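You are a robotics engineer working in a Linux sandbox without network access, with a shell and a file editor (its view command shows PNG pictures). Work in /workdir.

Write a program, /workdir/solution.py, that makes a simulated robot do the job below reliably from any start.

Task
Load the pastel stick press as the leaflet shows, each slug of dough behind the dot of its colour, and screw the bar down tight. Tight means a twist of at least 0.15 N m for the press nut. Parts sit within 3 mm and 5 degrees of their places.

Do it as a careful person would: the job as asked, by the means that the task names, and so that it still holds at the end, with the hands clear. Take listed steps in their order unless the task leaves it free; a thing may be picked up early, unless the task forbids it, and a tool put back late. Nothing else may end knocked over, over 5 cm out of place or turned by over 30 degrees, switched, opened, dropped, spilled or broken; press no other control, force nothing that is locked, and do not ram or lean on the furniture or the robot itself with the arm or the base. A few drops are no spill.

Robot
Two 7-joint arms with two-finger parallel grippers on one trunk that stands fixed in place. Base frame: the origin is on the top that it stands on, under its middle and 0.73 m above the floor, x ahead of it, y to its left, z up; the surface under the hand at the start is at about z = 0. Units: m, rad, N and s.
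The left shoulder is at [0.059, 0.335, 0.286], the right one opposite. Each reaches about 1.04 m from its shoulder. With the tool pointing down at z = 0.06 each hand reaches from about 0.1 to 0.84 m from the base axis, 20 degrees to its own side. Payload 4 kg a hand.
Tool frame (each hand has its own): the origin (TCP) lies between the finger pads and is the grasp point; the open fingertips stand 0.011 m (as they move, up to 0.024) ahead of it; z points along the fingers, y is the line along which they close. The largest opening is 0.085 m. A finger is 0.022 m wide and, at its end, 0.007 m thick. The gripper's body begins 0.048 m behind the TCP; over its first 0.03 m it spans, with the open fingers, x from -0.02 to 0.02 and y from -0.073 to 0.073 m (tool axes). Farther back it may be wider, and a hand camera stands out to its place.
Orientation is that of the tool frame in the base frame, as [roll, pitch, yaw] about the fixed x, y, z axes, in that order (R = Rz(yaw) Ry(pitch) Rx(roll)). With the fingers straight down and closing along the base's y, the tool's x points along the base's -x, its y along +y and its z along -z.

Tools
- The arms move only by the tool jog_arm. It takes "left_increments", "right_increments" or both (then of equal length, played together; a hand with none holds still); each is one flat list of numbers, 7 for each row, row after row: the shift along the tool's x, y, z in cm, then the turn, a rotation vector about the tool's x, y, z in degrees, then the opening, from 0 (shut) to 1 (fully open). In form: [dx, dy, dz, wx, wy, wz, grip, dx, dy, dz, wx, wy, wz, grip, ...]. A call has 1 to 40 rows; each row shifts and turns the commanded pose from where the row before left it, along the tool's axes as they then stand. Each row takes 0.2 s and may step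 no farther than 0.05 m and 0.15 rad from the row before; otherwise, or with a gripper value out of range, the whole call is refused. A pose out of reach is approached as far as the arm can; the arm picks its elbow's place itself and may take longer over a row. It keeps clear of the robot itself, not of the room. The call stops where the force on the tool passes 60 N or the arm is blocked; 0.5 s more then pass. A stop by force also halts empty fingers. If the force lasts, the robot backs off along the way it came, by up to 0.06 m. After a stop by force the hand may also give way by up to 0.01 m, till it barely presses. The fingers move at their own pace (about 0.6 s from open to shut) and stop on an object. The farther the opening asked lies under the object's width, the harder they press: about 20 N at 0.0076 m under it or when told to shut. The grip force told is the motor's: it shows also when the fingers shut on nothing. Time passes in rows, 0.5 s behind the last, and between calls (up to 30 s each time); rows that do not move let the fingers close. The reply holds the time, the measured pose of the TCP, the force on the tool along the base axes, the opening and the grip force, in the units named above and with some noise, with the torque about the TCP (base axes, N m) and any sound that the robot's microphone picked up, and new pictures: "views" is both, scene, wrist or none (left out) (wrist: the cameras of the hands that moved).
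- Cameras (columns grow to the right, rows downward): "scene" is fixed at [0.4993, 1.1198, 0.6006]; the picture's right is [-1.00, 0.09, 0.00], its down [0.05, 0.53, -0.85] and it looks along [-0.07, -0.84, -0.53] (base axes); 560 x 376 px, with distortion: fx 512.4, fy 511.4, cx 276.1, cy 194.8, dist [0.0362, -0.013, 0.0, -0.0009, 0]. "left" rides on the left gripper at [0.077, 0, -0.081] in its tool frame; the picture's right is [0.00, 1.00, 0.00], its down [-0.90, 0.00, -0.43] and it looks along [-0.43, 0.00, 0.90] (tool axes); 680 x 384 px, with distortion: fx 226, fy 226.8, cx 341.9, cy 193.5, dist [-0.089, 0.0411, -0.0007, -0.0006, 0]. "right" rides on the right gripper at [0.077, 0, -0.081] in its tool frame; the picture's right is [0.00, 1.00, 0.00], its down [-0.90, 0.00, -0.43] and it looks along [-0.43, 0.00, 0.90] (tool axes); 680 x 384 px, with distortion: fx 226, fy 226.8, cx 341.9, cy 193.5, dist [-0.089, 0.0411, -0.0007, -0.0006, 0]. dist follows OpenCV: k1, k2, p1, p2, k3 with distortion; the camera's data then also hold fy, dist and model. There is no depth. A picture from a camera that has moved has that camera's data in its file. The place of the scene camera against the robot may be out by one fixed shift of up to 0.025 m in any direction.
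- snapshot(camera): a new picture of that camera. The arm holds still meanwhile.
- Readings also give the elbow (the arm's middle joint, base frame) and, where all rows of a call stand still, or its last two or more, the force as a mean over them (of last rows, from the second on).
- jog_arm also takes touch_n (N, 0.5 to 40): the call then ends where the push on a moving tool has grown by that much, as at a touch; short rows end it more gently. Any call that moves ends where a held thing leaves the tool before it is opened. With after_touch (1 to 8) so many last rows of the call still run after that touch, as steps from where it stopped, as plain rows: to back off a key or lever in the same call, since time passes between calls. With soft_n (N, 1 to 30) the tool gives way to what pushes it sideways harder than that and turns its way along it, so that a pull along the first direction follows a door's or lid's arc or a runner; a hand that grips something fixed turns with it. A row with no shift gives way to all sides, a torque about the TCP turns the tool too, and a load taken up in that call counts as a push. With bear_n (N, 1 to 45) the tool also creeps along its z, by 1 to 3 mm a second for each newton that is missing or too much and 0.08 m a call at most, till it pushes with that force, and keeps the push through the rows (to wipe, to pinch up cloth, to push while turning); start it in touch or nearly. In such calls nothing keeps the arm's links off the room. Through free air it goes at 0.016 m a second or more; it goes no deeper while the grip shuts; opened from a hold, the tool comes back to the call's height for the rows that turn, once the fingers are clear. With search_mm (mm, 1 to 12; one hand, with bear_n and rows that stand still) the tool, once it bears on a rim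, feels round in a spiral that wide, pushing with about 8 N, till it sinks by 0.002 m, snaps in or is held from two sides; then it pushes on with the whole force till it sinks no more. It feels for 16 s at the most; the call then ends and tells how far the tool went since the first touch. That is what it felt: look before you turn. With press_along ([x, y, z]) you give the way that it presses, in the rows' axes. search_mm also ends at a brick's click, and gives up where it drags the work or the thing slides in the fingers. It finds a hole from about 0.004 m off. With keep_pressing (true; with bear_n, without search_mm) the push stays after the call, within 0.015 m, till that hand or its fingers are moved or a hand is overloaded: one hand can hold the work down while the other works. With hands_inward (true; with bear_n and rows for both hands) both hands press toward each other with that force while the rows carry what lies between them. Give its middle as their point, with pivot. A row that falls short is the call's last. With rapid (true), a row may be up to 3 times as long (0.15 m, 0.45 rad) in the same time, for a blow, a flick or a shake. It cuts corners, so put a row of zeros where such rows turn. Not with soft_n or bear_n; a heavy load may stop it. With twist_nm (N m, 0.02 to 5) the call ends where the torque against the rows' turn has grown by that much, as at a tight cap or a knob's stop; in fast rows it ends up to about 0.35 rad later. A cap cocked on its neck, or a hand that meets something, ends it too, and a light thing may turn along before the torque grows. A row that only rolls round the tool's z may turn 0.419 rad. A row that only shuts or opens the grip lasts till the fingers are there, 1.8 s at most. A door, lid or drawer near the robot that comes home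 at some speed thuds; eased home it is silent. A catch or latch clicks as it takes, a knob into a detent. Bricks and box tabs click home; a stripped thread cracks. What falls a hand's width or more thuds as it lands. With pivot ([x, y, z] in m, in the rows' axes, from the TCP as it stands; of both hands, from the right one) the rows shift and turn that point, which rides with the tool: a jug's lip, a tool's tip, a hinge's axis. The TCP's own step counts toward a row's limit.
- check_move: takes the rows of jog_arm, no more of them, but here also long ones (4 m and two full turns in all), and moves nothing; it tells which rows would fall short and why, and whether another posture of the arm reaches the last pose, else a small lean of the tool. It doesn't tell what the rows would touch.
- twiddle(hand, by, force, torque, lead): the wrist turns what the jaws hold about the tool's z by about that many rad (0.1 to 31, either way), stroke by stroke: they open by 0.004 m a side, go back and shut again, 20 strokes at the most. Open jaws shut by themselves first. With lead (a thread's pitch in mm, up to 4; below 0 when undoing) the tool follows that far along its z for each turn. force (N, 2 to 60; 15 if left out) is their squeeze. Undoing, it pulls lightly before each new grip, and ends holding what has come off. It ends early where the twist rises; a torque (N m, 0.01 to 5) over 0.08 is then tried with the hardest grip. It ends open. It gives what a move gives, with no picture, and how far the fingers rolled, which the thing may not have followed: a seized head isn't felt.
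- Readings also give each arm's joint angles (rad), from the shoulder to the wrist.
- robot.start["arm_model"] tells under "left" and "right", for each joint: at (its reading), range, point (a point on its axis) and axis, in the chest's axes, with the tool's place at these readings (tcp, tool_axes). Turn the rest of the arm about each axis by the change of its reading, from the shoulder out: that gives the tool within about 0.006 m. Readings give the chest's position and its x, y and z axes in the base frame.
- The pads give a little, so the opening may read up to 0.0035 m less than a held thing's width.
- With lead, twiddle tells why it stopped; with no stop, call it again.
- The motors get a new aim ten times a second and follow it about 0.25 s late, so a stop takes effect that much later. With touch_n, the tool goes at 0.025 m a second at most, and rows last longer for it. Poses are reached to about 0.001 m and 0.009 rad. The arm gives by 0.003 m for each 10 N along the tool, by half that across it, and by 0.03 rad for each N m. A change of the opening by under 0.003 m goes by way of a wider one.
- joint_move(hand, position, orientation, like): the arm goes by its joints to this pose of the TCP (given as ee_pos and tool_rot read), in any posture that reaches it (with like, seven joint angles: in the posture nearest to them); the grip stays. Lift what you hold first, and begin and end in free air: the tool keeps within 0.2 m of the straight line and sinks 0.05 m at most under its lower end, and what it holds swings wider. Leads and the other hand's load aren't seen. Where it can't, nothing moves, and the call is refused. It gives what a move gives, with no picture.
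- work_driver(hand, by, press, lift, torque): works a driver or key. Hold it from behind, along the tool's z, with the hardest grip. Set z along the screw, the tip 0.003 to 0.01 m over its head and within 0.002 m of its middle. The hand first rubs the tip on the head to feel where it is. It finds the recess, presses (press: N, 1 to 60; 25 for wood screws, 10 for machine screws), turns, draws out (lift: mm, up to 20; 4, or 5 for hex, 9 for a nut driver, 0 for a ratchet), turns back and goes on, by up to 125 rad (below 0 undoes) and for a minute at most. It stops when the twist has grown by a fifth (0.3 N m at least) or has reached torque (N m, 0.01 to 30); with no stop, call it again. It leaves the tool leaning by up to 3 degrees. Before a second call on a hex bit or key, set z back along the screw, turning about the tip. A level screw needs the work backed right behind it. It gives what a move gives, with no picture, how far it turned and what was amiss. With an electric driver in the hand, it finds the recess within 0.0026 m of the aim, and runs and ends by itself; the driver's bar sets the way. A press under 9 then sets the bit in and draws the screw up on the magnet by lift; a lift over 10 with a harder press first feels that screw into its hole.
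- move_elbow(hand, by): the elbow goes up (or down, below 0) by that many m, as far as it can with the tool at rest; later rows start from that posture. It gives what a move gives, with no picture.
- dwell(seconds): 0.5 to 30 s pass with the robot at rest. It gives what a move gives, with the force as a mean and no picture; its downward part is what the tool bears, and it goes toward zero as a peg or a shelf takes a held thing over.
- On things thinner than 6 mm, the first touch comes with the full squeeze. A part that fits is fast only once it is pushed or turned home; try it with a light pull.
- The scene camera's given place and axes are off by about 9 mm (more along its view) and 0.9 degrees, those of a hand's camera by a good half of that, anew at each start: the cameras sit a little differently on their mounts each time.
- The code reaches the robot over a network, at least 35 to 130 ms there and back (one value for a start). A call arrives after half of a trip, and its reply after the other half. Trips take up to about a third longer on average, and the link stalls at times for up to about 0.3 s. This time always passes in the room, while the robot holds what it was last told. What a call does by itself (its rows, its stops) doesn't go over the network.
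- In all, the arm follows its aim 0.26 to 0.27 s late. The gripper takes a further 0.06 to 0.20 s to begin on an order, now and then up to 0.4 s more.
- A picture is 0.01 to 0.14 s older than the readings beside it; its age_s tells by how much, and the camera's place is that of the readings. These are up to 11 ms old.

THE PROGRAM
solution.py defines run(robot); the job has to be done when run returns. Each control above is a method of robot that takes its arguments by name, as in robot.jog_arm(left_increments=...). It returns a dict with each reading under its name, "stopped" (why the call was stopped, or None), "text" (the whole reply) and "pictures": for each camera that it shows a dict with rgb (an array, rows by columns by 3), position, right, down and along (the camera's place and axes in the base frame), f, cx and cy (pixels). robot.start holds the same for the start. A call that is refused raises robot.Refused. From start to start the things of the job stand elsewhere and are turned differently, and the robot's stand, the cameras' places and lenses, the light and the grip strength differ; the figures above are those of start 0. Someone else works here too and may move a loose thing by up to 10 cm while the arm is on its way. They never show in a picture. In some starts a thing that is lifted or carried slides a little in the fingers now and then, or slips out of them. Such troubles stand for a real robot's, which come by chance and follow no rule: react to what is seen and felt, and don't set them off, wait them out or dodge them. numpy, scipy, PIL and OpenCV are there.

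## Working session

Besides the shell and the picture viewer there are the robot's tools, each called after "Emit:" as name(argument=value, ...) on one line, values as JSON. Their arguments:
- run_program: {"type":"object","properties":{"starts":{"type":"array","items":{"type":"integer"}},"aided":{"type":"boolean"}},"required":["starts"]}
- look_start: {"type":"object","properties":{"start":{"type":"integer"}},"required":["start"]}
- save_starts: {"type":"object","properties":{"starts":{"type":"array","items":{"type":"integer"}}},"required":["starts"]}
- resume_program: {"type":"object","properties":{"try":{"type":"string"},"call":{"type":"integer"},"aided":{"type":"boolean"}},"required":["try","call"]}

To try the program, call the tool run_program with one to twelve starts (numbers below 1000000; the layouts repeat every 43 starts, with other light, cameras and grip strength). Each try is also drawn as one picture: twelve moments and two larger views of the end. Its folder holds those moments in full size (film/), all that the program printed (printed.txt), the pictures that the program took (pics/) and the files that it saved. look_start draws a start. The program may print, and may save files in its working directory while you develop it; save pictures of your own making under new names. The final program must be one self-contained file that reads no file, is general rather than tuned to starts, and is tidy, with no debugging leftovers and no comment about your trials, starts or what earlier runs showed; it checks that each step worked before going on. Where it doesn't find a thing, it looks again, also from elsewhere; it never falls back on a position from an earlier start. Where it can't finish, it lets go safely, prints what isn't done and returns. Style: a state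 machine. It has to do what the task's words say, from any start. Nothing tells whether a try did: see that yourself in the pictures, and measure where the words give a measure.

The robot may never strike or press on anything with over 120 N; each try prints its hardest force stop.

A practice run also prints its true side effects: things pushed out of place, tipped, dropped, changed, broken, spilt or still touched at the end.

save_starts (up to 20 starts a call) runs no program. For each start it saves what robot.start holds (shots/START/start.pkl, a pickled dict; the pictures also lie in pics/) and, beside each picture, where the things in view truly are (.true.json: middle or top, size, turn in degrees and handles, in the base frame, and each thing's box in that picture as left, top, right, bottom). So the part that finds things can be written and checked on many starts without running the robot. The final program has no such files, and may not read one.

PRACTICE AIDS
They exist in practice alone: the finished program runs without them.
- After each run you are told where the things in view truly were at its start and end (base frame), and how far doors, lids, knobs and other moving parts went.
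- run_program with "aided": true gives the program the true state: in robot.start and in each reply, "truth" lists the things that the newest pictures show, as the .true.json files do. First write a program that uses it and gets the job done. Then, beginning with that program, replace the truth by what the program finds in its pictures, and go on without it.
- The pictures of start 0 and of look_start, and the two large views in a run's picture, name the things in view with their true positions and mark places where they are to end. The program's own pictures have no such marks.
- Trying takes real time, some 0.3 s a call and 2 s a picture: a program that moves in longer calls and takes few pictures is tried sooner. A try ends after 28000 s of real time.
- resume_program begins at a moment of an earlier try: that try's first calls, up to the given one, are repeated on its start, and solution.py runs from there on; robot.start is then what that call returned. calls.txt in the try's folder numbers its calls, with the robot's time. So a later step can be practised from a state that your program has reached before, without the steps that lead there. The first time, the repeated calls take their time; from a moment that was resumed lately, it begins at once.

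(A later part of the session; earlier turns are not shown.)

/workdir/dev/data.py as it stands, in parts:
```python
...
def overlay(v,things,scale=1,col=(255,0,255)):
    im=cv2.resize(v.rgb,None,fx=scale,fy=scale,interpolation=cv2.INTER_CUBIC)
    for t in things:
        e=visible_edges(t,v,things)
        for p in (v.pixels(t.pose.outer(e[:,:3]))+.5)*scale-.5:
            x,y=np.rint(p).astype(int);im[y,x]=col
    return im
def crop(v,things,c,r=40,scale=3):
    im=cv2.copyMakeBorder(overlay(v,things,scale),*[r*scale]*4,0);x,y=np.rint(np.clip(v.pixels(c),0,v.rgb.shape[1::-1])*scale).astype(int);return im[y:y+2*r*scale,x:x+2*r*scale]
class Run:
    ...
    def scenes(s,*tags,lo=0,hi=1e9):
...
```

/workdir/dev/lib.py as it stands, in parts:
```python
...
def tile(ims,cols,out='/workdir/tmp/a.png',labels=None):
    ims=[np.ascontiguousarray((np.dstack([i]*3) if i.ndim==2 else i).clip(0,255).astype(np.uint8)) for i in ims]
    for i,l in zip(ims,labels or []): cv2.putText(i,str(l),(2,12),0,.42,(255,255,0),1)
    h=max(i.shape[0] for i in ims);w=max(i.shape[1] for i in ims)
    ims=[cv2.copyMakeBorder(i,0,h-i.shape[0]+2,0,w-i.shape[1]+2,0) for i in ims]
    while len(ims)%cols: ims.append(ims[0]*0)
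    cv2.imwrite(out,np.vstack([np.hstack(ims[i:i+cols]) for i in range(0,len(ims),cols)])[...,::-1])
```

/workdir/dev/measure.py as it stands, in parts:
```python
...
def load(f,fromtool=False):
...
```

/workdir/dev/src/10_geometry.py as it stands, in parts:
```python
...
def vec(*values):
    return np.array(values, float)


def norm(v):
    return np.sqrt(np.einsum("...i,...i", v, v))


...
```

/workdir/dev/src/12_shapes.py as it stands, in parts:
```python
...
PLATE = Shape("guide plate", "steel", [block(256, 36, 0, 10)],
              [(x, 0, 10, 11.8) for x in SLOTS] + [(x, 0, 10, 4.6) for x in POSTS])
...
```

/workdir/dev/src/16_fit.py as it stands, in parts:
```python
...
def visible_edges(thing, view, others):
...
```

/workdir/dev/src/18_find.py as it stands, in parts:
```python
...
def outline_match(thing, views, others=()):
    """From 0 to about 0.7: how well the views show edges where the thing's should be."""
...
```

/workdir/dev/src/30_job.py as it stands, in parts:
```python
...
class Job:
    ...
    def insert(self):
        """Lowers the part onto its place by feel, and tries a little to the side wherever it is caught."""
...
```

```bash
cd /workdir; cat > tmp/t1.py <<'E'
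import sys;sys.path.insert(0,'dev')
from data import *
ims=[]
for name in('021_start7','021_start5'):
    R=Run(name)
    for o in R.scenes('refind'):
        if o.load and o.load.shape is PLATE:
            v=o.views[0];ims+=[overlay(v,[o.part]),v.open*255];print(len(visible_edges(o.part,v,o.bench.things)),outline_match(o.part,o.views,o.bench.things));break
tile(ims,2)
E
python3 tmp/t1.py; for s in 10 24; do echo == $s; grep -v '^     ' runs/021_start$s/log.txt | cut -c1-170 | head -130; done
```

```text
0 0.0
0 0.0
== 10
[0 0s r0] PREPARE 
[1 2s r1] SURVEY 
    lens [  3.7   1.4   2.6 -12.5  -4.    3.5  -0.4  -0.9   0.9] [-399.5 -442.1] [954.3 376.2]
[16 51s r231] CALIBRATE 
    lens [  3.6   1.9   1.4 -10.4  -4.3   3.    0.2  -1.    0.7] err[-0.   0.2  0. ]
[20 98s r253] CHOOSE 
[20 98s r253] LOCATE tube 1
   refind tube True [ 682.  -329.8   30. ] 0.66 err[ 0.   0.2 -0. ]
   plan right [ 682.  -329.8   60.2] pitch 0 open 46.2 cost 6 
[25 113s r262] PICK tube 1
   touch False [ 0.3  0.4 -0.5] foot None F [0.4, 0.7, 0.2]
   held gap 22.3 [ 0.5  0.  59.6] err[ 0.4 -0.3  0.1]
[30 122s r267] INSERT tube 1
   FORCED DROP tube 1 7 20 [ 576.7 -418.1  142.4]
!!! [32] insert tube 1: the tube has left the fingers
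[32 126s r270] RECOVER tube 1
[34 128s r271] INSPECT tube 1
   refind press base True [ 482.9 -397.7   67. ] 0.58 err[-0.1  0.3  0. ]
   seat tube 1 4 0.4
   refind press base True [ 482.8 -397.4   67. ] 0.61 err[-0.2  0.6  0. ]
   seat tube 1 2 False
   refind press base True [ 482.9 -397.8   67. ] 0.61 err[-0.1  0.2  0. ]
   seat tube 1 4 0.32
   seat tube 2 4 0.36
   refind press base True [ 483.  -397.6   67. ] 0.61 err[-0.   0.4  0. ]
   seat tube 2 2 False
   refind press base True [ 483.  -397.8   67. ] 0.61 err[0.  0.2 0. ]
   seat tube 2 4 False
   seat tube 3 4 False
   seat tube 4 4 0.34
   refind press base True [ 483.1 -398.1   67. ] 0.61 err[ 0.1 -0.1  0. ]
   seat tube 4 2 False
   refind press base True [ 482.8 -397.9   67. ] 0.61 err[-0.2  0.1  0. ]
   seat tube 4 4 0.33
   seat tube 5 4 False
[57 217s r329] SURVEY tube 1
   changes [] unexplained truth [array([ 556., -743.,   30.]), array([ 528., -698.,   30.])]
    lens [  3.6   1.9   1.4 -10.4  -4.3   3.    0.2  -1.    0.7] [-399.5 -442.1] [954.3 376.2]
[73 272s r453] CHOOSE 
[73 272s r453] LOCATE tube 2
   refind tube True [ 622.7 -379.1   30. ] 0.67 err[-0.3 -0.1 -0. ]
   refind rammer True [ 589.9 -353.    22. ] 0.63 err[-0.1 -0.  -0. ]
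   plan right [ 622.7 -379.1   60.2] pitch 0 open 46.2 cost 6 
[76 311s r470] PICK tube 2
   touch False [-0.3  0.9  0.4] foot None F [-1.2, 0.4, 1.2]
   held gap 21.6 [-1.   0.  60.7] err[-0.6 -0.3 -0.2]
[81 320s r475] INSERT tube 2
   refind press base True [ 483.1 -398.    67. ] 0.69 err[0.1 0.  0. ]
   touch False [-0.9  0.3 -0.1] foot 25.9 F [0.7, -0.2, 0.0]
   aligned 86 [ 0.1 -0.5 -0.4] aim [0.2 0.7 0.3] err[-0.   0.6 -0.4]
   touch True [-0.4 -0.4  1.8] foot 16.1 F [0.0, -0.8, 0.4]
[89 332s r485] VERIFY tube 2
   refind press base True [ 482.8 -397.9   67. ] 0.69 err[-0.2  0.1  0. ]
   seat tube 2 2 0.5
[91 338s r489] CHOOSE 
[91 338s r489] LOCATE tube 3
   refind tube True [ 431.3 -622.2   30. ] 0.69 err[-0.7 -0.2 -0. ]
   refind rack True [ 566.9 -629.7    6. ] 0.67 
   refind tube True [ 462.8 -650.5   30. ] 0.67 err[-0.2 -0.5 -0. ]
   plan right [ 431.3 -622.2   60.2] pitch 0 open 46.2 cost 7 
[95 349s r496] PICK tube 3
   DOUBT 0.36 err[-0.7 -0.2 -0. ]
[96 352s r498] LOCATE tube 3
   refind tube True [ 431.5 -622.1   30. ] 0.69 err[-0.5 -0.1 -0. ]
   refind rack True [ 566.7 -629.5    6. ] 0.67 
   refind tube True [ 462.8 -650.4   30. ] 0.67 err[-0.2 -0.4 -0. ]
   plan right [ 431.5 -622.1   60.2] pitch 0 open 46.2 cost 7 
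[100 362s r505] PICK tube 3
   touch False [0.1 1.1 0.1] foot None F [0.8, -0.3, -0.7]
   held gap 22.2 [-0.1  0.  60.3] err[ 0.2  0.5 -0.1]
[105 371s r510] INSERT tube 3
   refind press base True [ 483.1 -397.9   67. ] 0.69 err[0.1 0.1 0. ]
   touch False [-0.1 -0.1  0.6] foot 26.6 F [-0.7, 0.5, 0.7]
   aligned 107 [-0.3 -0.2  0.6] aim [ 0.1  0.1 -0.3] err[-0.1 -0.  -0.4] tilt1
   touch False [ 0.2 -0.1  2.3] foot 16.0 F [-0.8, -0.2, 4.0]
[110 382s r519] VERIFY tube 3
   refind press base True [ 483.4 -397.7   67. ] 0.69 err[0.4 0.3 0. ]
   seat tube 3 2 0.47
[112 388s r523] CHOOSE 
[112 388s r523] LOCATE tube 5
   refind tube True [ 462.9 -650.1   30. ] 0.67 err[-0.1 -0.1 -0. ]
   refind rack True [ 566.6 -629.4    6. ] 0.67 
   plan right [ 462.9 -650.1   60.2] pitch 0 open 46.2 cost 6 
[117 401s r532] PICK tube 5
   DOUBT 0.34 err[-0.1 -0.1 -0. ]
[118 404s r534] LOCATE tube 5
   refind tube True [ 462.7 -650.2   30. ] 0.67 err[-0.3 -0.2 -0. ]
   refind rack True [ 566.6 -629.6    6. ] 0.67 
   plan right [ 462.7 -650.2   60.2] pitch 0 open 46.2 cost 6 
[121 411s r542] PICK tube 5
   touch False [0.7 0.7 0.2] foot None F [0.2, -0.1, 0.2]
   held gap 22.3 [-0.9  0.  61.2] err[-0.1  0.4  0.3]
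[126 420s r548] INSERT tube 5
   FORCED DROP tube 5 12 17 [ 428.4 -344.2  107.2]
!!! [128] insert tube 5: the tube has left the fingers
[128 425s r551] RECOVER tube 5
[130 428s r553] INSPECT tube 5
   refind press base True [ 483.1 -397.7   67. ] 0.69 err[0.1 0.3 0. ]
   seat tube 1 4 0.37
   seat tube 2 4 0.66
   seat tube 3 4 0.76
   seat tube 4 4 0.34
   seat tube 5 4 0.55
   refind press base True [ 483.1 -398.2   67. ] 0.69 err[ 0.1 -0.2  0. ]
   seat tube 5 2 0.66
[136 450s r567] SURVEY tube 5
   changes [] unexplained truth [array([ 556., -743.,   30.]), array([ 528., -698.,   30.])]
    lens [  3.6   1.9   1.4 -10.4  -4.3   3.    0.2  -1.    0.7] [-399.5 -442.1] [954.3 376.2]
[151 497s r639] CHOOSE 
[151 497s r640] LOCATE guide plate
   refind guide plate True [ 416.3 -463.4    5. ] 0.68 
   refind bar True [ 324.9 -501.6    7. ] 0.69 
   plan right [ 416.3 -463.4   25. ] pitch 0 open 50.0 cost 8 
[154 536s r656] PICK guide plate
   touch False [-0.5 -1.1  0.8] foot None F [-0.3, -0.3, -0.2]
   held gap 36.0 [-0.4  0.  25.8] 
[159 544s r662] INSERT guide plate
   refind press base False [ 483.1 -398.2   67. ] 0.69 err[ 0.1 -0.2  0. ]
!!! [160] insert guide plate: the press is not where it was
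[160 548s r667] RECOVER guide plate
[160 548s r667] SET_DOWN guide plate
   touch True [ 0.7 -0.5 10. ] foot -0.0 F [0.6, 0.0, -1.0]
[164 558s r673] CHOOSE 
[164 558s r673] LOCATE guide plate
   refind guide plate True [ 416.2 -463.6    5. ] 0.68 
   refind bar True [ 324.9 -501.5    7. ] 0.69 
   plan right [ 416.1 -463.6   25.1] pitch 0 open 50.0 cost 7 
[167 566s r679] PICK guide plate
   touch False [0.7 0.1 0.6] foot None F [0.4, 0.5, 0.5]
   held gap 35.7 [-0.4  0.  25.8] 
== 24
[0 0s r0] PREPARE 
[1 2s r1] SURVEY 
    lens [ 0.1  7.1  4.4 -6.4  3.6 -5.9  0.1 -1.4 -0.2] [-392.6 -538.4] [955.3 285.3]
[14 46s r253] CALIBRATE 
    lens [ 0.8  6.9  4.  -6.8  3.  -5.6  0.3 -1.2 -0.2] err[-0.4  0.3  0. ]
[18 93s r275] CHOOSE 
[18 93s r275] LOCATE tube 1
   refind tube True [534.1 683.8  30. ] 0.69 err[ 0.1 -0.2 -0. ]
   plan left [534.1 683.8  60.2] pitch 0 open 46.2 cost 6 
[21 103s r282] PICK tube 1
   touch False [-0.2  0.2  0. ] foot None F [0.7, 0.1, -0.3]
   held gap 22.3 [-0.   0.  60.1] err[ 0.1  0.4 -0.1]
[26 112s r288] INSERT tube 1
   refind press base True [277.4 442.1  67. ] 0.59 err[-0.6  0.1  0. ]
   touch False [-0.   0.2 -0.1] foot 25.9 F [-0.5, -0.4, 0.1]
   aligned 28 [-0.4  0.1 -0.1] aim [ 0.  -0.1  0.1] err[-0.4  0.4 -0.1]
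   touch True [0.1 0.1 2.1] foot 16.1 F [-0.6, 0.6, 1.1]
[31 126s r298] VERIFY tube 1
   refind press base True [277.8 442.3  67. ] 0.64 err[-0.2  0.3  0. ]
   seat tube 1 2 0.68
[33 132s r303] CHOOSE 
[33 132s r303] LOCATE tube 2
   refind tube True [427.  388.7  30. ] 0.77 err[-0.  -0.3 -0. ]
   refind rammer True [464.5 408.7  22. ] 0.65 err[-0.5 -0.3 -0. ]
   refind rammer True [423.6 461.   22. ] 0.65 err[-0.4  0.  -0. ]
   refind rammer True [495.1 349.6  22. ] 0.65 err[ 0.1 -0.4 -0. ]
   plan left [427.  388.7  60.2] pitch 0 open 46.2 cost 6 
[36 141s r311] PICK tube 2
   touch False [-1.1 -0.4 -0.2] foot None F [-0.1, 0.2, -0.6]
   held gap 22.4 [ 1.1  0.  60.1] err[-0.3  0.3 -0.5]
[41 151s r317] INSERT tube 2
   FORCED DROP tube 2 1 12 [342.  443.9 140.5]
!!! [43] insert tube 2: the tube has left the fingers
[43 154s r319] RECOVER tube 2
[45 158s r321] INSPECT tube 2
   refind press base True [277.6 442.3  67. ] 0.64 err[-0.4  0.3  0. ]
   seat tube 1 4 0.66
   seat tube 2 4 False
   seat tube 3 4 False
   seat tube 4 4 False
   seat tube 5 4 False
[50 179s r333] SURVEY tube 2
   changes [] unexplained truth [array([765., 560.,  30.])]
    lens [ 0.8  6.9  4.  -6.8  3.  -5.6  0.3 -1.2 -0.2] [-392.6 -538.4] [955.3 285.3]
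[64 223s r451] CHOOSE 
[64 223s r452] LOCATE tube 2
   refind tube True [692.1 361.4  30. ] 0.71 err[ 0.1  0.4 -0. ]
   refind rack True [700.4 495.6   6. ] 0.65 
   plan left [692.1 361.4  60.2] pitch 0 open 46.2 cost 6 
[67 262s r471] PICK tube 2
   DOUBT 0.32 err[ 0.1  0.4 -0. ]
[68 265s r474] LOCATE tube 2
   refind tube True [692.  361.3  30. ] 0.71 err[-0.   0.3 -0. ]
   refind rack True [700.5 495.6   6. ] 0.65 
   plan left [692.  361.3  60.2] pitch 0 open 46.2 cost 6 
[73 278s r486] PICK tube 2
   touch False [0.6 0.  0. ] foot None F [1.2, -0.8, -0.1]
   held gap 21.9 [ 0.3  0.  60.2] err[-0.1 -0.   0.1]
[78 288s r491] INSERT tube 2
   refind press base True [277.5 442.3  67. ] 0.64 err[-0.5  0.3  0. ]
   touch False [-0.5 -0.2 -0.2] foot 25.8 F [0.3, -0.3, -1.0]
   aligned 80 [-0.2 -0.2 -0.2] aim [0.2 0.1 0.1] err[-0.6  0.3 -0.2]
   touch True [0.1 0.  1.9] foot 16.0 F [-1.4, -0.1, 0.7]
[83 302s r503] VERIFY tube 2
   refind press base True [277.7 442.4  67. ] 0.65 err[-0.3  0.4  0. ]
   seat tube 2 2 0.66
[85 308s r508] CHOOSE 
[85 308s r508] LOCATE tube 3
   refind tube True [425.1 389.7  30. ] 0.72 err[ 0.1  0.7 -0. ]
   refind rammer True [423.6 461.1  22. ] 0.65 err[-0.4  0.1 -0. ]
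   refind rammer True [464.4 408.9  22. ] 0.65 err[-0.6 -0.1 -0. ]
   refind rammer True [494.8 349.9  22. ] 0.64 err[-0.2 -0.1 -0. ]
   plan left [425.1 389.7  60.2] pitch 0 open 46.2 cost 9 
[89 319s r516] PICK tube 3
   touch False [-0.5 -0.4 -0.4] foot None F [-0.2, -0.1, 0.3]
   held gap 22.3 [ 0.5  0.  59.9] err[0.4 0.1 0.3]
[94 329s r522] INSERT tube 3
   FORCED DROP tube 3 6 12 [276.5 441.7 109. ]
!!! [96] insert tube 3: the tube has left the fingers
[96 333s r525] RECOVER tube 3
[98 337s r527] INSPECT tube 3
   refind press base True [277.5 442.4  67. ] 0.65 err[-0.5  0.4  0. ]
   seat tube 1 4 0.64
   seat tube 2 4 0.66
   seat tube 3 4 False
   seat tube 4 4 False
   seat tube 5 4 0.31
   refind press base True [277.7 441.9  67. ] 0.65 err[-0.3 -0.1  0. ]
   seat tube 5 2 0.37
[106 373s r547] SURVEY tube 3
   changes [] unexplained truth [array([765., 560.,  30.]), array([271., 396.,  26.])]
    lens [ 0.8  6.9  4.  -6.8  3.  -5.6  0.3 -1.2 -0.2] [-392.6 -538.4] [955.3 285.3]
[121 426s r642] CHOOSE 
[121 426s r642] LOCATE tube 3
   refind tube True [788.2 488.8  30. ] 0.46 err[ 0.2 -0.2 -0. ]
   refind rack True [699.8 496.5   6. ] 0.66 
   refind tube True [765.4 560.2  30. ] 0.37 err[ 0.4  0.2 -0. ]
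   plan left [785.8 486.4  59.8] pitch -12 open 46.2 cost 11 
[124 465s r660] PICK tube 3
   touch False [-0.5  0.   0.5] foot None F [-0.4, 0.1, 0.0]
   held gap 22.6 [ 9.3  0.  60. ] err[-0.6  0.3  0.3]
[129 475s r668] INSERT tube 3
   refind press base True [277.4 442.6  67. ] 0.68 err[-0.6  0.6  0. ]
   touch False [ 0.8 -0.3  0.3] foot 26.3 F [0.3, -0.3, -0.7]
   aligned 132 [-0.  -0.3  0. ] aim [-0.   0.2  0.1] err[0.3 0.4 0. ] tilt1
   touch True [ 0.5 -0.1  1.9] foot 16.0 F [-0.3, 1.1, -0.1]
[135 490s r681] VERIFY tube 3
   refind press base True [277.5 442.5  67. ] 0.68 err[-0.5  0.5  0. ]
   seat tube 3 2 0.68
[137 496s r685] CHOOSE 
[137 496s r685] SEARCH tube 4
   examine [765. 560.  30.] 4 [(array([765.4, 560.5,  30.1]), array([-0., -0.,  1.]), np.float64(0.35), 'err[0.4 0.5 0.1]')]
   examine [271. 396.  26.] 4 [(array([252.7, 386.1,  22.2]), array([-0.8,  0.6, -0.1]), np.float64(0.23), 'err[-18.3  -9.9  -3.8] tilt90')]
[146 539s r712] CHOOSE 
[146 539s r712] LOCATE tube 4
   refind tube True [764.9 560.   31.2] 0.43 err[-0.1  0.   1.2]
   plan left [762.3 557.5  61. ] pitch -12 open 46.2 cost 10 
[151 557s r725] PICK tube 4
   touch False [ 0.4 -0.4 -0.8] foot None F [1.0, 0.6, 0.0]
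   held gap 22.5 [ 9.   0.  58.7] err[-0.2 -0.4  1.1]
[156 567s r731] INSERT tube 4
   refind press base True [277.6 442.6  67. ] 0.69 err[-0.4  0.6  0. ]
   touch False [-0.2  0.1  1.1] foot 27.1 F [0.8, -0.2, -0.1]
   aligned 158 [-0.1  0.2  1.1] aim [ 0.1 -0.  -0.5] err[ 0.3 -0.3  1.1] tilt1
   touch True [-0.  -0.1  3.6] foot 17.1 F [-0.3, -0.4, 0.2]
[161 581s r744] VERIFY tube 4
   refind press base True [277.8 442.4  67. ] 0.69 err[-0.2  0.4  0. ]
   seat tube 4 2 0.62
[163 587s r761] CHOOSE 
[163 587s r761] LOCATE guide plate
```

View /workdir/tmp/a.png

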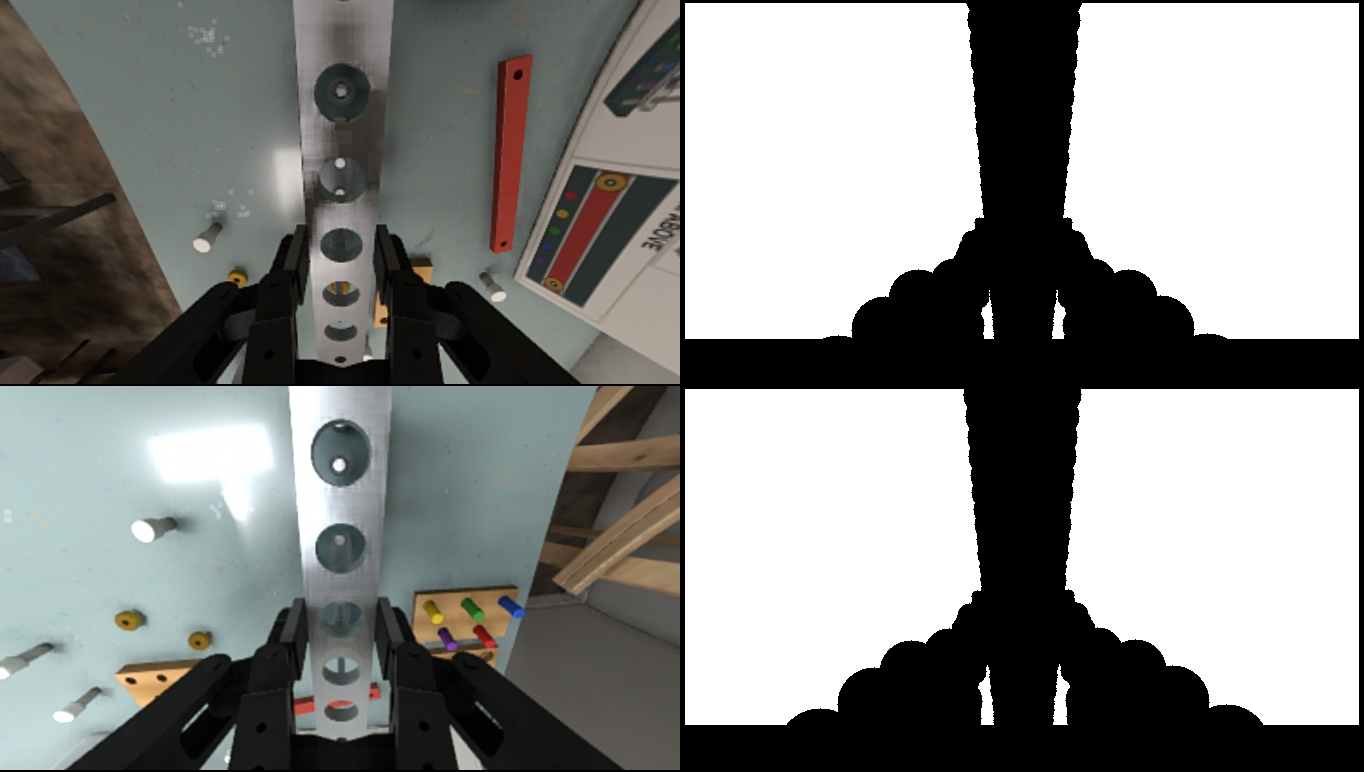

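```bash
cd /workdir; cat > dev/show.sh <<'E'
#!/bin/sh
# show.sh run [from] [to] : condensed log
grep -v '^     \|^    lens\|refind press base True\|aligned\|touch False\|CHOOSE\|refind rack\|^   refind rammer True\|slug True' runs/$1/log.txt | sed 's/array//g;s/np.float64//g' | cut -c1-190 | sed -n "${2:-1},${3:-9999}p"
E
chmod +x dev/show.sh; for s in 0 3; do echo == $s; dev/show.sh 021_start$s 18; done
```

```text
== 0
   seat tube 4 4 False
   seat tube 5 4 False
[38 145s r307] SURVEY tube 1
   changes [] unexplained truth [([685., 513.,  34.])]
[52 187s r445] LOCATE tube 1
   refind tube True [696.7 375.3  30. ] 0.69 err[-0.3  0.3 -0. ]
   refind tube True [767.5 437.3  30. ] 0.52 err[ 0.5 -0.7 -0. ]
   plan left [696.7 375.3  60.2] pitch 0 open 46.2 cost 6 
[55 226s r462] PICK tube 1
   held gap 22.4 [ 0.3  0.  60.4] err[-0.5  0.4  0.5]
[60 235s r469] INSERT tube 1
   touch True [-0.2  0.1  2.4] foot 16.4 F [-0.4, 0.0, 0.4]
[65 249s r478] VERIFY tube 1
   seat tube 1 2 0.56
[67 255s r483] LOCATE tube 2
   refind tube True [404.2 488.3  30. ] 0.64 err[ 0.2  0.3 -0. ]
   refind tube True [450.2 499.2  30. ] 0.57 err[ 0.2  0.2 -0. ]
   plan left [404.2 488.3  60.2] pitch 0 open 46.2 cost 6 
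[72 268s r492] PICK tube 2
   held gap 22.2 [ 0.8  0.  60.9] err[-0.2 -0.4 -0.6]
[77 277s r498] INSERT tube 2
   FORCED DROP tube 2 3 11 [449.3 397.1 116.5]
!!! [79] insert tube 2: the tube has left the fingers
[79 280s r500] RECOVER tube 2
[81 284s r501] INSPECT tube 2
   seat tube 1 4 0.49
   seat tube 2 4 False
   seat tube 3 4 False
   seat tube 4 4 False
   seat tube 5 4 False
[86 305s r514] SURVEY tube 2
   changes [] unexplained truth [([685., 513.,  34.]), ([369., 479.,  10.])]
[99 344s r605] LOCATE tube 2
   refind tube True [450.2 499.4  30. ] 0.57 err[ 0.2  0.4 -0. ]
   plan left [450.2 499.4  60.2] pitch 0 open 46.2 cost 6 
[102 384s r622] PICK tube 2
   held gap 21.2 [ 0.4  0.  60.6] err[-0.1  0.4 -0.2]
[107 394s r629] INSERT tube 2
[115 409s r641] VERIFY tube 2
   seat tube 2 2 0.53
[117 415s r645] LOCATE tube 3
   refind tube True [767.2 437.3  30. ] 0.54 err[ 0.2 -0.7 -0. ]
   plan left [764.3 435.6  59.8] pitch 12 open 46.2 cost 9 
[121 426s r653] PICK tube 3
   DOUBT 0.31 err[ 0.2 -0.7 -0. ]
[122 428s r655] LOCATE tube 3
   refind tube True [767.4 437.   30. ] 0.55 err[ 0.4 -1.  -0. ]
   plan left [764.5 435.3  59.8] pitch 12 open 46.2 cost 9 
[127 441s r664] PICK tube 3
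   held gap 22.4 [-10.1  -0.   58.7] err[-0.4  0.3 -0.4]
[132 449s r669] INSERT tube 3
  [133 jog_arm] ['heard: thud']
   FORCED DROP tube 3 9 18 [420.  371.4 123.1]
!!! [134] insert tube 3: the tube has left the fingers
[134 454s r672] RECOVER tube 3
[136 457s r674] INSPECT tube 3
   seat tube 1 4 0.52
   seat tube 2 4 0.66
   seat tube 3 4 False
   seat tube 4 4 False
   seat tube 5 4 False
[143 481s r689] SURVEY tube 3
   changes [] unexplained truth [([685., 513.,  34.]), ([369., 479.,  11.]), ([484., 383.,  46.])]
[156 521s r794] SEARCH tube 3
   examine [685. 513.  34.] 4 [(([684.9, 512.9,  36.3]), ([-0.1,  0. ,  1. ]), (0.44), 'err[-0.1 -0.1  2.3]')]
[160 568s r817] LOCATE tube 3
   refind tube True [685.5 512.6  34. ] 0.51 err[ 0.5 -0.4 -0. ]
   plan left [685.5 512.6  64.2] pitch 0 open 46.2 cost 6 
[165 582s r829] PICK tube 3
   held gap 21.4 [ 0.8  0.  60.1] err[ 0.3 -0.2 -0.6] tilt1
[170 592s r834] INSERT tube 3
   touch True [-0.1 -0.1  1.8] foot 15.9 F [0.4, -0.3, 1.1]
[175 604s r845] VERIFY tube 3
   seat tube 3 2 0.64
[177 610s r849] SEARCH tube 4
   examine [369. 479.  11.] 4 [(([376.6, 512. ,  21.2]), ([ 0.5,  0.9, -0.2]), (0.24), 'err[ 7.6 33.  10.2] tilt90')]
   examine [484. 383.  46.] 4 [(([484. , 383.2,  46.3]), ([-0., -0.,  1.]), (0.4), 'err[-0.   0.2  0.3]')]
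   examine [626.5 294.9   8.1] 4 [(([616.2, 286.1,  29.8]), ([-0.2, -0. ,  1. ]), (0.19), 'err[132.2 -96.9 -16.2]')]
[190 665s r900] LOCATE tube 4
   refind tube True [371.  477.1  15.7] 0.59 err[ 2.  -1.9  4.7] tilt90
!!! [193] locate tube 4: the tube needs another approach
[193 674s r907] RECOVER tube 4
[194 677s r909] LOCATE tube 4
   refind tube True [368.2 478.9  11. ] 0.59 err[-0.8 -0.1 -0. ] tilt90
   plan left [367.9 479.   22.3] pitch 0 open 84.0 cost 71 STAGED
[196 687s r918] PICK tube 4
   DOUBT 0.07 err[-0.8 -0.1 -0. ] tilt90
[197 694s r922] LOCATE tube 4
   refind tube True [368.7 478.1  10.8] 0.59 err[-0.3 -0.9 -0.2] tilt90
   plan left [385.5 471.3  26.9] pitch 0 open 36.2 cost 69 STAGED
[200 703s r933] PICK tube 4
   held gap 21.5 [-47.9  -0.   16.1] err[ 1.3 -0.4 -0.7] tilt91
[205 717s r944] SET_DOWN tube 4
  [206 jog_arm] ['heard: thud']
   FORCED DROP tube 4 3 19 [388.5 528.1 140.8]
!!! [207] set_down tube 4: the tube has left the fingers
[207 720s r946] RECOVER tube 4
[209 723s r948] INSPECT tube 4
   seat tube 1 4 0.49
   seat tube 2 4 0.61
   seat tube 3 4 0.76
   seat tube 4 4 False
   seat tube 5 4 False
[214 745s r961] SURVEY tube 4
   changes [] unexplained truth [([422., 502.,  10.]), ([484., 383.,  46.])]
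[231 800s r1047] SEARCH tube 4
   examine [422. 502.  10.] 4 [(([422.6, 501.8,  11.7]), ([1. , 0.2, 0. ]), (0.28), 'err[ 0.6 -0.2  1.7] tilt90')]
   examine [484. 383.  46.] 4 [(([482. , 384.8,  45.4]), ([-0.1,  0. ,  1. ]), (0.27), 'err[-2.   1.8 -0.6]')]
   examine [626.2 295.2   9.4] 4 [(([594.6, 262. ,  26.9]), ([-0.3, -0.2,  0.9]), (0.19), 'err[ 110.6 -121.   -19.1]')]
[243 881s r1092] LOCATE tube 4
   refind tube True [422.  501.5  10.7] 0.47 err[-0.  -0.5  0.7] tilt90
   plan left [425.3 502.   27.9] pitch -12 open 46.2 cost 66 STAGED
[248 899s r1106] PICK tube 4
   held gap 20.9 [-29.3   0.   23.3] err[-1.2 -0.5 -0.3] tilt90
[253 910s r1113] SET_DOWN tube 4
   touch True [0.  0.3 5.6] foot 10.9 F [-1.4, -0.2, 1.1]
[257 919s r1119] LOCATE tube 4
   refind tube True [393.8 602.8  11.2] 0.53 err[-0.2 -0.2  0.2] tilt90
   plan left [410.2 619.1  28.2] pitch -34 open 46.2 cost 50 STAGED
[261 930s r1129] PICK tube 4
   held gap 20.9 [-34.1  -0.   43.8] err[-0.3 -0.  -0.3] tilt90
[266 940s r1134] SET_DOWN tube 4
   touch True [1.  0.3 7.3] foot 0.3 F [0.0, 0.9, 0.4]
[270 951s r1143] LOCATE tube 4
   refind tube True [475.1 683.   30. ] 0.7 
   plan left [475.1 683.   60.2] pitch 0 open 46.2 cost 6 
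[275 965s r1153] PICK tube 4
   held gap 21.4 [ 0.  -0.  60.7] err[0.4 1.  0.2] tilt179
[280 975s r1158] INSERT tube 4
   touch True [ 0.7 -0.   2.1] foot 16.1 F [-0.3, 1.0, 0.0]
[288 988s r1172] VERIFY tube 4
   seat tube 4 2 0.59
[290 994s r1178] SEARCH tube 5
!!! [290] search tube 5: no tube is in view and in reach
[290 994s r1178] RECOVER tube 5
[291 996s r1179] SURVEY tube 5
[306 1047s r1257] SEARCH tube 5
!!! [306] search tube 5: the left hand has no clear way
[306 1047s r1257] RECOVER tube 5
[306 1047s r1257] SURVEY tube 5
[319 1122s r1340] SEARCH tube 5
   examine [626.3 295.    9.2] 4 [(([625.6, 293.3,  29. ]), ([ 0.4,  0.2, -0.9]), (0.18), 'err[141.6 -89.7 -17. ]')]
!!! [323] search tube 5: no tube is in view and in reach
[323 1170s r1364] RECOVER tube 5
[324 1172s r1365] SURVEY tube 5
[340 1223s r1445] SEARCH tube 5
   examine [627.2 295.1   9.4] 4 [(([649.8, 313.5,  36.9]), ([0., 0., 1.]), (0.17), 'err[165.8 -69.5  -9.1]')]
!!! [344] search tube 5: no tube is in view and in reach
[344 1270s r1468] RECOVER tube 5
[345 1272s r1469] SURVEY tube 5
[361 1326s r1549] SEARCH tube 5
   examine [109.7 342.5   4.6] 3 [(([133.6, 368.5,  18.8]), ([ 0.6,  0.7, -0.2]), (0.21), 'err[-261.4   23.5  -27.2] tilt180')]
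!!! [364] search tube 5: no tube is in view and in reach
[364 1369s r1568] RECOVER tube 5
[365 1371s r1568] SURVEY tube 5
[380 1428s r1645] SEARCH tube 5
   examine [625.4 294.4   9.3] 4 [(([637.5, 305. ,  26.6]), ([0.2, 0.2, 1. ]), (0.19), 'err[153.5 -78.  -19.4]')]
!!! [384] search tube 5: no tube is in view and in reach
[384 1478s r1668] RECOVER tube 5
[385 1479s r1668] SURVEY tube 5
!!! [392] survey tube 5: the left hand has no clear way
[392 1500s r1681] RECOVER tube 5
[392 1500s r1681] SURVEY tube 5
[406 1548s r1758] SEARCH tube 5
   examine [627.1 295.7  10.1] 4 [(([646. , 313.8,  13.4]), ([ 0.7,  0.7, -0. ]), (0.17), 'err[162.  -69.2 -32.6]')]
!!! [410] search tube 5: no tube is in view and in reach
[410 1595s r1780] RETIRE tube 5
END 411 1597.8 1782
== 3
   seat tube 5 4 False
[40 152s r286] SURVEY tube 1
   changes [] unexplained truth [([ 532., -694.,   11.])]
[54 194s r377] LOCATE tube 1
   refind tube True [ 576.4 -733.2   30. ] 0.53 err[ 0.4 -0.2 -0. ]
   refind tube True [ 610.3 -641.9   38.4] 0.6 err[34.3 91.1  8.4]
   plan right [ 576.4 -733.2   60.2] pitch 0 open 46.2 cost 6 
[57 233s r398] PICK tube 1
   held gap 22.5 [ 0.5  0.  60.9] err[ 0.3 -0.2 -0.2]
[62 243s r404] INSERT tube 1
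   touch True [-0.3  0.1  2.9] foot 16.3 F [0.1, -0.4, 1.8]
[68 256s r415] VERIFY tube 1
   seat tube 1 2 0.59
[70 262s r421] LOCATE tube 2
   refind tube True [ 767.6 -391.    30. ] 0.76 err[-0.4  0.  -0. ]
   refind tube True [ 752.8 -445.8   30. ] 0.75 err[-0.2  0.2 -0. ]
   plan right [ 765.2 -388.6   59.8] pitch 12 open 46.2 cost 9 
[74 274s r429] PICK tube 2
   held gap 21.3 [-9.8  0.  59.7] err[-0.6  0.6  0.1] tilt1
[79 282s r434] INSERT tube 2
   FORCED DROP tube 2 1 13 [ 673.6 -433.1  139.1]
!!! [81] insert tube 2: the tube has left the fingers
[81 285s r436] RECOVER tube 2
[83 288s r438] INSPECT tube 2
   seat tube 1 4 0.6
   seat tube 2 4 False
   seat tube 3 4 False
   seat tube 4 4 False
   seat tube 5 4 False
[88 310s r451] SURVEY tube 2
   changes [] unexplained truth [([ 532., -694.,   11.])]
[104 357s r521] LOCATE tube 2
   refind tube True [ 766.1 -390.9   30. ] 0.76 err[ 0.1  0.1 -0. ]
   refind tube True [ 835.  -454.8   30. ] 0.77 err[ 0.   0.2 -0. ]
   refind tube True [ 752.6 -446.2   30. ] 0.76 err[-0.4 -0.2 -0. ]
   plan right [ 763.7 -388.5   59.8] pitch -12 open 46.2 cost 9 
[107 396s r540] PICK tube 2
   held gap 21.7 [ 9.1 -0.  60. ] err[-0.7  0.7  0.2]
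[112 406s r545] INSERT tube 2
[117 416s r554] VERIFY tube 2
   seat tube 2 2 0.47
[119 421s r559] LOCATE tube 3
   refind tube True [ 752.7 -446.4   30. ] 0.76 err[-0.3 -0.4 -0. ]
   refind tube True [ 835.2 -455.2   30. ] 0.77 err[ 0.2 -0.2 -0. ]
   plan right [ 750.3 -444.    59.8] pitch -12 open 46.2 cost 10 
[124 434s r568] PICK tube 3
   held gap 22.6 [ 9.7  0.  59.1] err[-0.4  0.2 -0.5] tilt1
[129 442s r574] INSERT tube 3
   FORCED DROP tube 3 9 14 [ 563.  -448.9  107.7]
!!! [131] insert tube 3: the tube has left the fingers
[131 447s r577] RECOVER tube 3
[133 450s r579] INSPECT tube 3
   seat tube 1 4 0.56
   seat tube 2 4 0.58
   seat tube 3 4 0.81
   seat tube 3 2 0.62
   seat tube 4 4 False
   seat tube 5 4 False
[141 475s r597] SURVEY tube 3
   changes [] unexplained truth [([ 532., -694.,   11.])]
[157 524s r672] LOCATE tube 4
   refind tube True [ 834.9 -455.2   30. ] 0.77 err[-0.1 -0.2 -0. ]
   plan right [ 830.3 -450.5   58.8] pitch -24 open 46.2 cost 13 
[160 564s r690] PICK tube 4
   held gap 21.6 [18.3  0.  56.7] err[-0.2  0.7  0.6]
[165 573s r695] INSERT tube 4
   FORCED DROP tube 4 3 31 [ 776.  -453.4  157. ]
!!! [167] insert tube 4: the tube has left the fingers
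[167 576s r697] RECOVER tube 4
[169 579s r699] INSPECT tube 4
   seat tube 1 4 0.59
   seat tube 2 4 0.59
   seat tube 3 4 0.84
   seat tube 4 4 False
   seat tube 5 4 False
[175 598s r747] SURVEY tube 4
   changes [] unexplained truth [([ 532., -694.,   11.])]
[191 646s r840] LOCATE tube 4
   refind tube True [ 863.6 -435.8   10.7] 0.75 err[-0.4 -0.8  0.7] tilt90
   plan right [ 841.6 -449.4   26.5] pitch 47 open 46.2 cost 51 STAGED
[194 686s r872] PICK tube 4
   held gap 21.0 [27.1  0.  51.6] err[-0.3 -0.1 -0. ] tilt90
[199 696s r880] SET_DOWN tube 4
   touch True [0.1 0.2 8.3] foot 1.3 F [-0.1, -0.6, 0.1]
[203 707s r888] LOCATE tube 4
   refind tube True [ 502.3 -214.7   30. ] 0.8 err[ 0.3  0.3 -0. ] tilt180
   refind nut True [ 434.9 -291.7    7. ] 0.58 
   plan right [ 502.3 -214.7   60.2] pitch 0 open 46.2 cost 6 
[208 719s r898] PICK tube 4
   held gap 21.1 [-0.4  0.  59.1] err[ 0.4 -0.4  0.1] tilt180
[213 728s r904] INSERT tube 4
[218 738s r913] VERIFY tube 4
   seat tube 4 2 0.67
[220 744s r917] SEARCH tube 5
   examine [ 532. -694.   11.] 4 [(([ 531.5, -693.6,   11.8]), ([0.6, 0.8, 0. ]), (0.23), 'err[-0.5  0.4  0.8] tilt90')]
!!! [225] search tube 5: no tube is in view and in reach
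[225 767s r935] RECOVER tube 5
[226 769s r936] SURVEY tube 5
[240 813s r1004] SEARCH tube 5
   examine [ 531.5 -695.     9.7] 4 [(([ 511. , -684.5,   16.3]), ([0.7, 0.7, 0.3]), (0.19), 'err[-21.    9.5   5.3] tilt90')]
!!! [244] search tube 5: no tube is in view and in reach
[244 860s r1028] RECOVER tube 5
[245 863s r1029] SURVEY tube 5
[261 913s r1108] SEARCH tube 5
   examine [ 530.3 -694.7   10.6] 4 [(([ 545.7, -694.7,   13. ]), ([ 0.1,  1. , -0.3]), (0.13), 'err[13.7 -0.7  2. ] tilt90')]
!!! [265] search tube 5: no tube is in view and in reach
[265 960s r1133] RECOVER tube 5
[266 962s r1134] SURVEY tube 5
[282 1018s r1214] SEARCH tube 5
   examine [ 446.  -465.5   25.9] 4 [(([ 459.6, -492.4,   34.6]), ([-0.4,  0. ,  0.9]), (0.33), 'err[-75.4 -64.4 -11.4] tilt180')]
[286 1065s r1243] LOCATE tube 5
   refind tube True [ 456.2 -480.2   18.3] 0.43 err[-78.8 -52.2 -27.7] tilt180
   refind guide plate True [ 497.  -519.5    5. ] 0.67 
   refind bar True [ 433.2 -569.1    7. ] 0.69 
   plan right [ 473.6 -496.3   30.5] pitch -37 open 46.2 cost 54 STAGED
[293 1100s r1263] PICK tube 5
   DOUBT 0.33 err[-78.8 -52.2 -27.7] tilt180
[294 1107s r1266] LOCATE tube 5
   refind tube False [ 456.2 -480.2   18.3] 0.43 err[-78.8 -52.2 -27.7] tilt180
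!!! [297] locate tube 5: the tube is not where it was seen
[297 1115s r1275] RECOVER tube 5
[298 1118s r1276] INSPECT tube 5
   seat tube 1 4 0.56
   seat tube 2 4 0.59
   seat tube 3 4 0.77
   seat tube 4 4 0.68
   seat tube 5 4 False
[305 1143s r1290] SURVEY tube 5
   changes [] unexplained truth [([ 532., -694.,   11.])]
[320 1197s r1363] SEARCH tube 5
   examine [ 532. -694.   11.] 4 [(([ 532. , -693.1,   11.2]), ([ 0.6,  0.8, -0.1]), (0.18), 'err[0.  0.9 0.2] tilt90')]
   examine [ 447.7 -463.7   28.9] 4 [(([ 439.9, -466.9,   40.1]), ([-0.1, -0. ,  1. ]), (0.33), 'err[-95.1 -38.9  -5.9] tilt180')]
[328 1261s r1394] LOCATE tube 5
   refind tube False [ 439.9 -466.9   40.1] 0.43 err[-95.1 -38.9  -5.9] tilt180
!!! [331] locate tube 5: the tube is not where it was seen
[331 1270s r1401] RECOVER tube 5
[332 1273s r1403] INSPECT tube 5
   seat tube 1 4 0.52
   seat tube 2 4 0.62
   seat tube 3 4 0.79
   seat tube 4 4 0.72
   seat tube 5 4 False
[336 1290s r1414] SURVEY tube 5
   changes [] unexplained truth [([ 532., -694.,   11.])]
[352 1346s r1492] SEARCH tube 5
   examine [ 532. -694.   11.] 4 [(([ 505.7, -670.3,   21.3]), ([-1. ,  0.2, -0.2]), (0.17), 'err[-26.3  23.7  10.3] tilt90')]
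   examine [ 650.  -641.6   10.7] 4 [(([ 642.5, -634.8,    9.6]), ([-0.7,  0.7, -0.1]), (0.25), 'err[110.5  59.2  -1.4] tilt90')]
[360 1410s r1530] LOCATE tube 5
   refind tube False [ 642.5 -634.8    9.6] 0.43 err[110.5  59.2  -1.4] tilt90
!!! [363] locate tube 5: the tube is not where it was seen
[363 1422s r1540] RECOVER tube 5
[364 1426s r1542] INSPECT tube 5
   seat tube 1 4 0.54
   seat tube 2 4 0.59
   seat tube 3 4 0.79
   seat tube 4 4 0.7
   seat tube 5 4 False
[369 1447s r1554] SURVEY tube 5
   changes [] unexplained truth [([ 532., -694.,   11.])]
[385 1510s r1634] SEARCH tube 5
   examine [ 532. -694.   11.] 4 [(([ 515.2, -683.4,   15.8]), ([ 0.7,  0.7, -0. ]), (0.14), 'err[-16.8  10.6   4.8] tilt90')]
   examine [ 470.  -493.5   22.9] 4 [(([ 462.9, -495.9,   32.8]), ([-0.3, -0.1,  1. ]), (0.27), 'err[-72.1 -67.9 -13.2] tilt180')]
[393 1574s r1666] LOCATE tube 5
   refind tube False [ 462.9 -495.9   32.8] 0.43 err[-72.1 -67.9 -13.2] tilt180
!!! [397] locate tube 5: the tube is not where it was seen
[397 1591s r1678] RETIRE tube 5
END 398 1595.0 1679
```

```bash
cd /workdir; cat > tmp/t1.py <<'E'
import sys;sys.path.insert(0,'dev')
from data import *
ims=[]
for name,p in(('021_start3',vec(532,-694,11)),('021_start0',vec(484,383,46)),('021_start0',vec(369,479,11)),('021_start24',vec(271,396,26))):
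    R=Run(name)
    for o in R.scenes('examine'):
        if norm(o.part.middle-p)<5:
            ims+=[crop(v,[],p,r=55,scale=3) for v in o.views];break
tile(ims,4)
E
python3 tmp/t1.py
```

```text
(no output)
```

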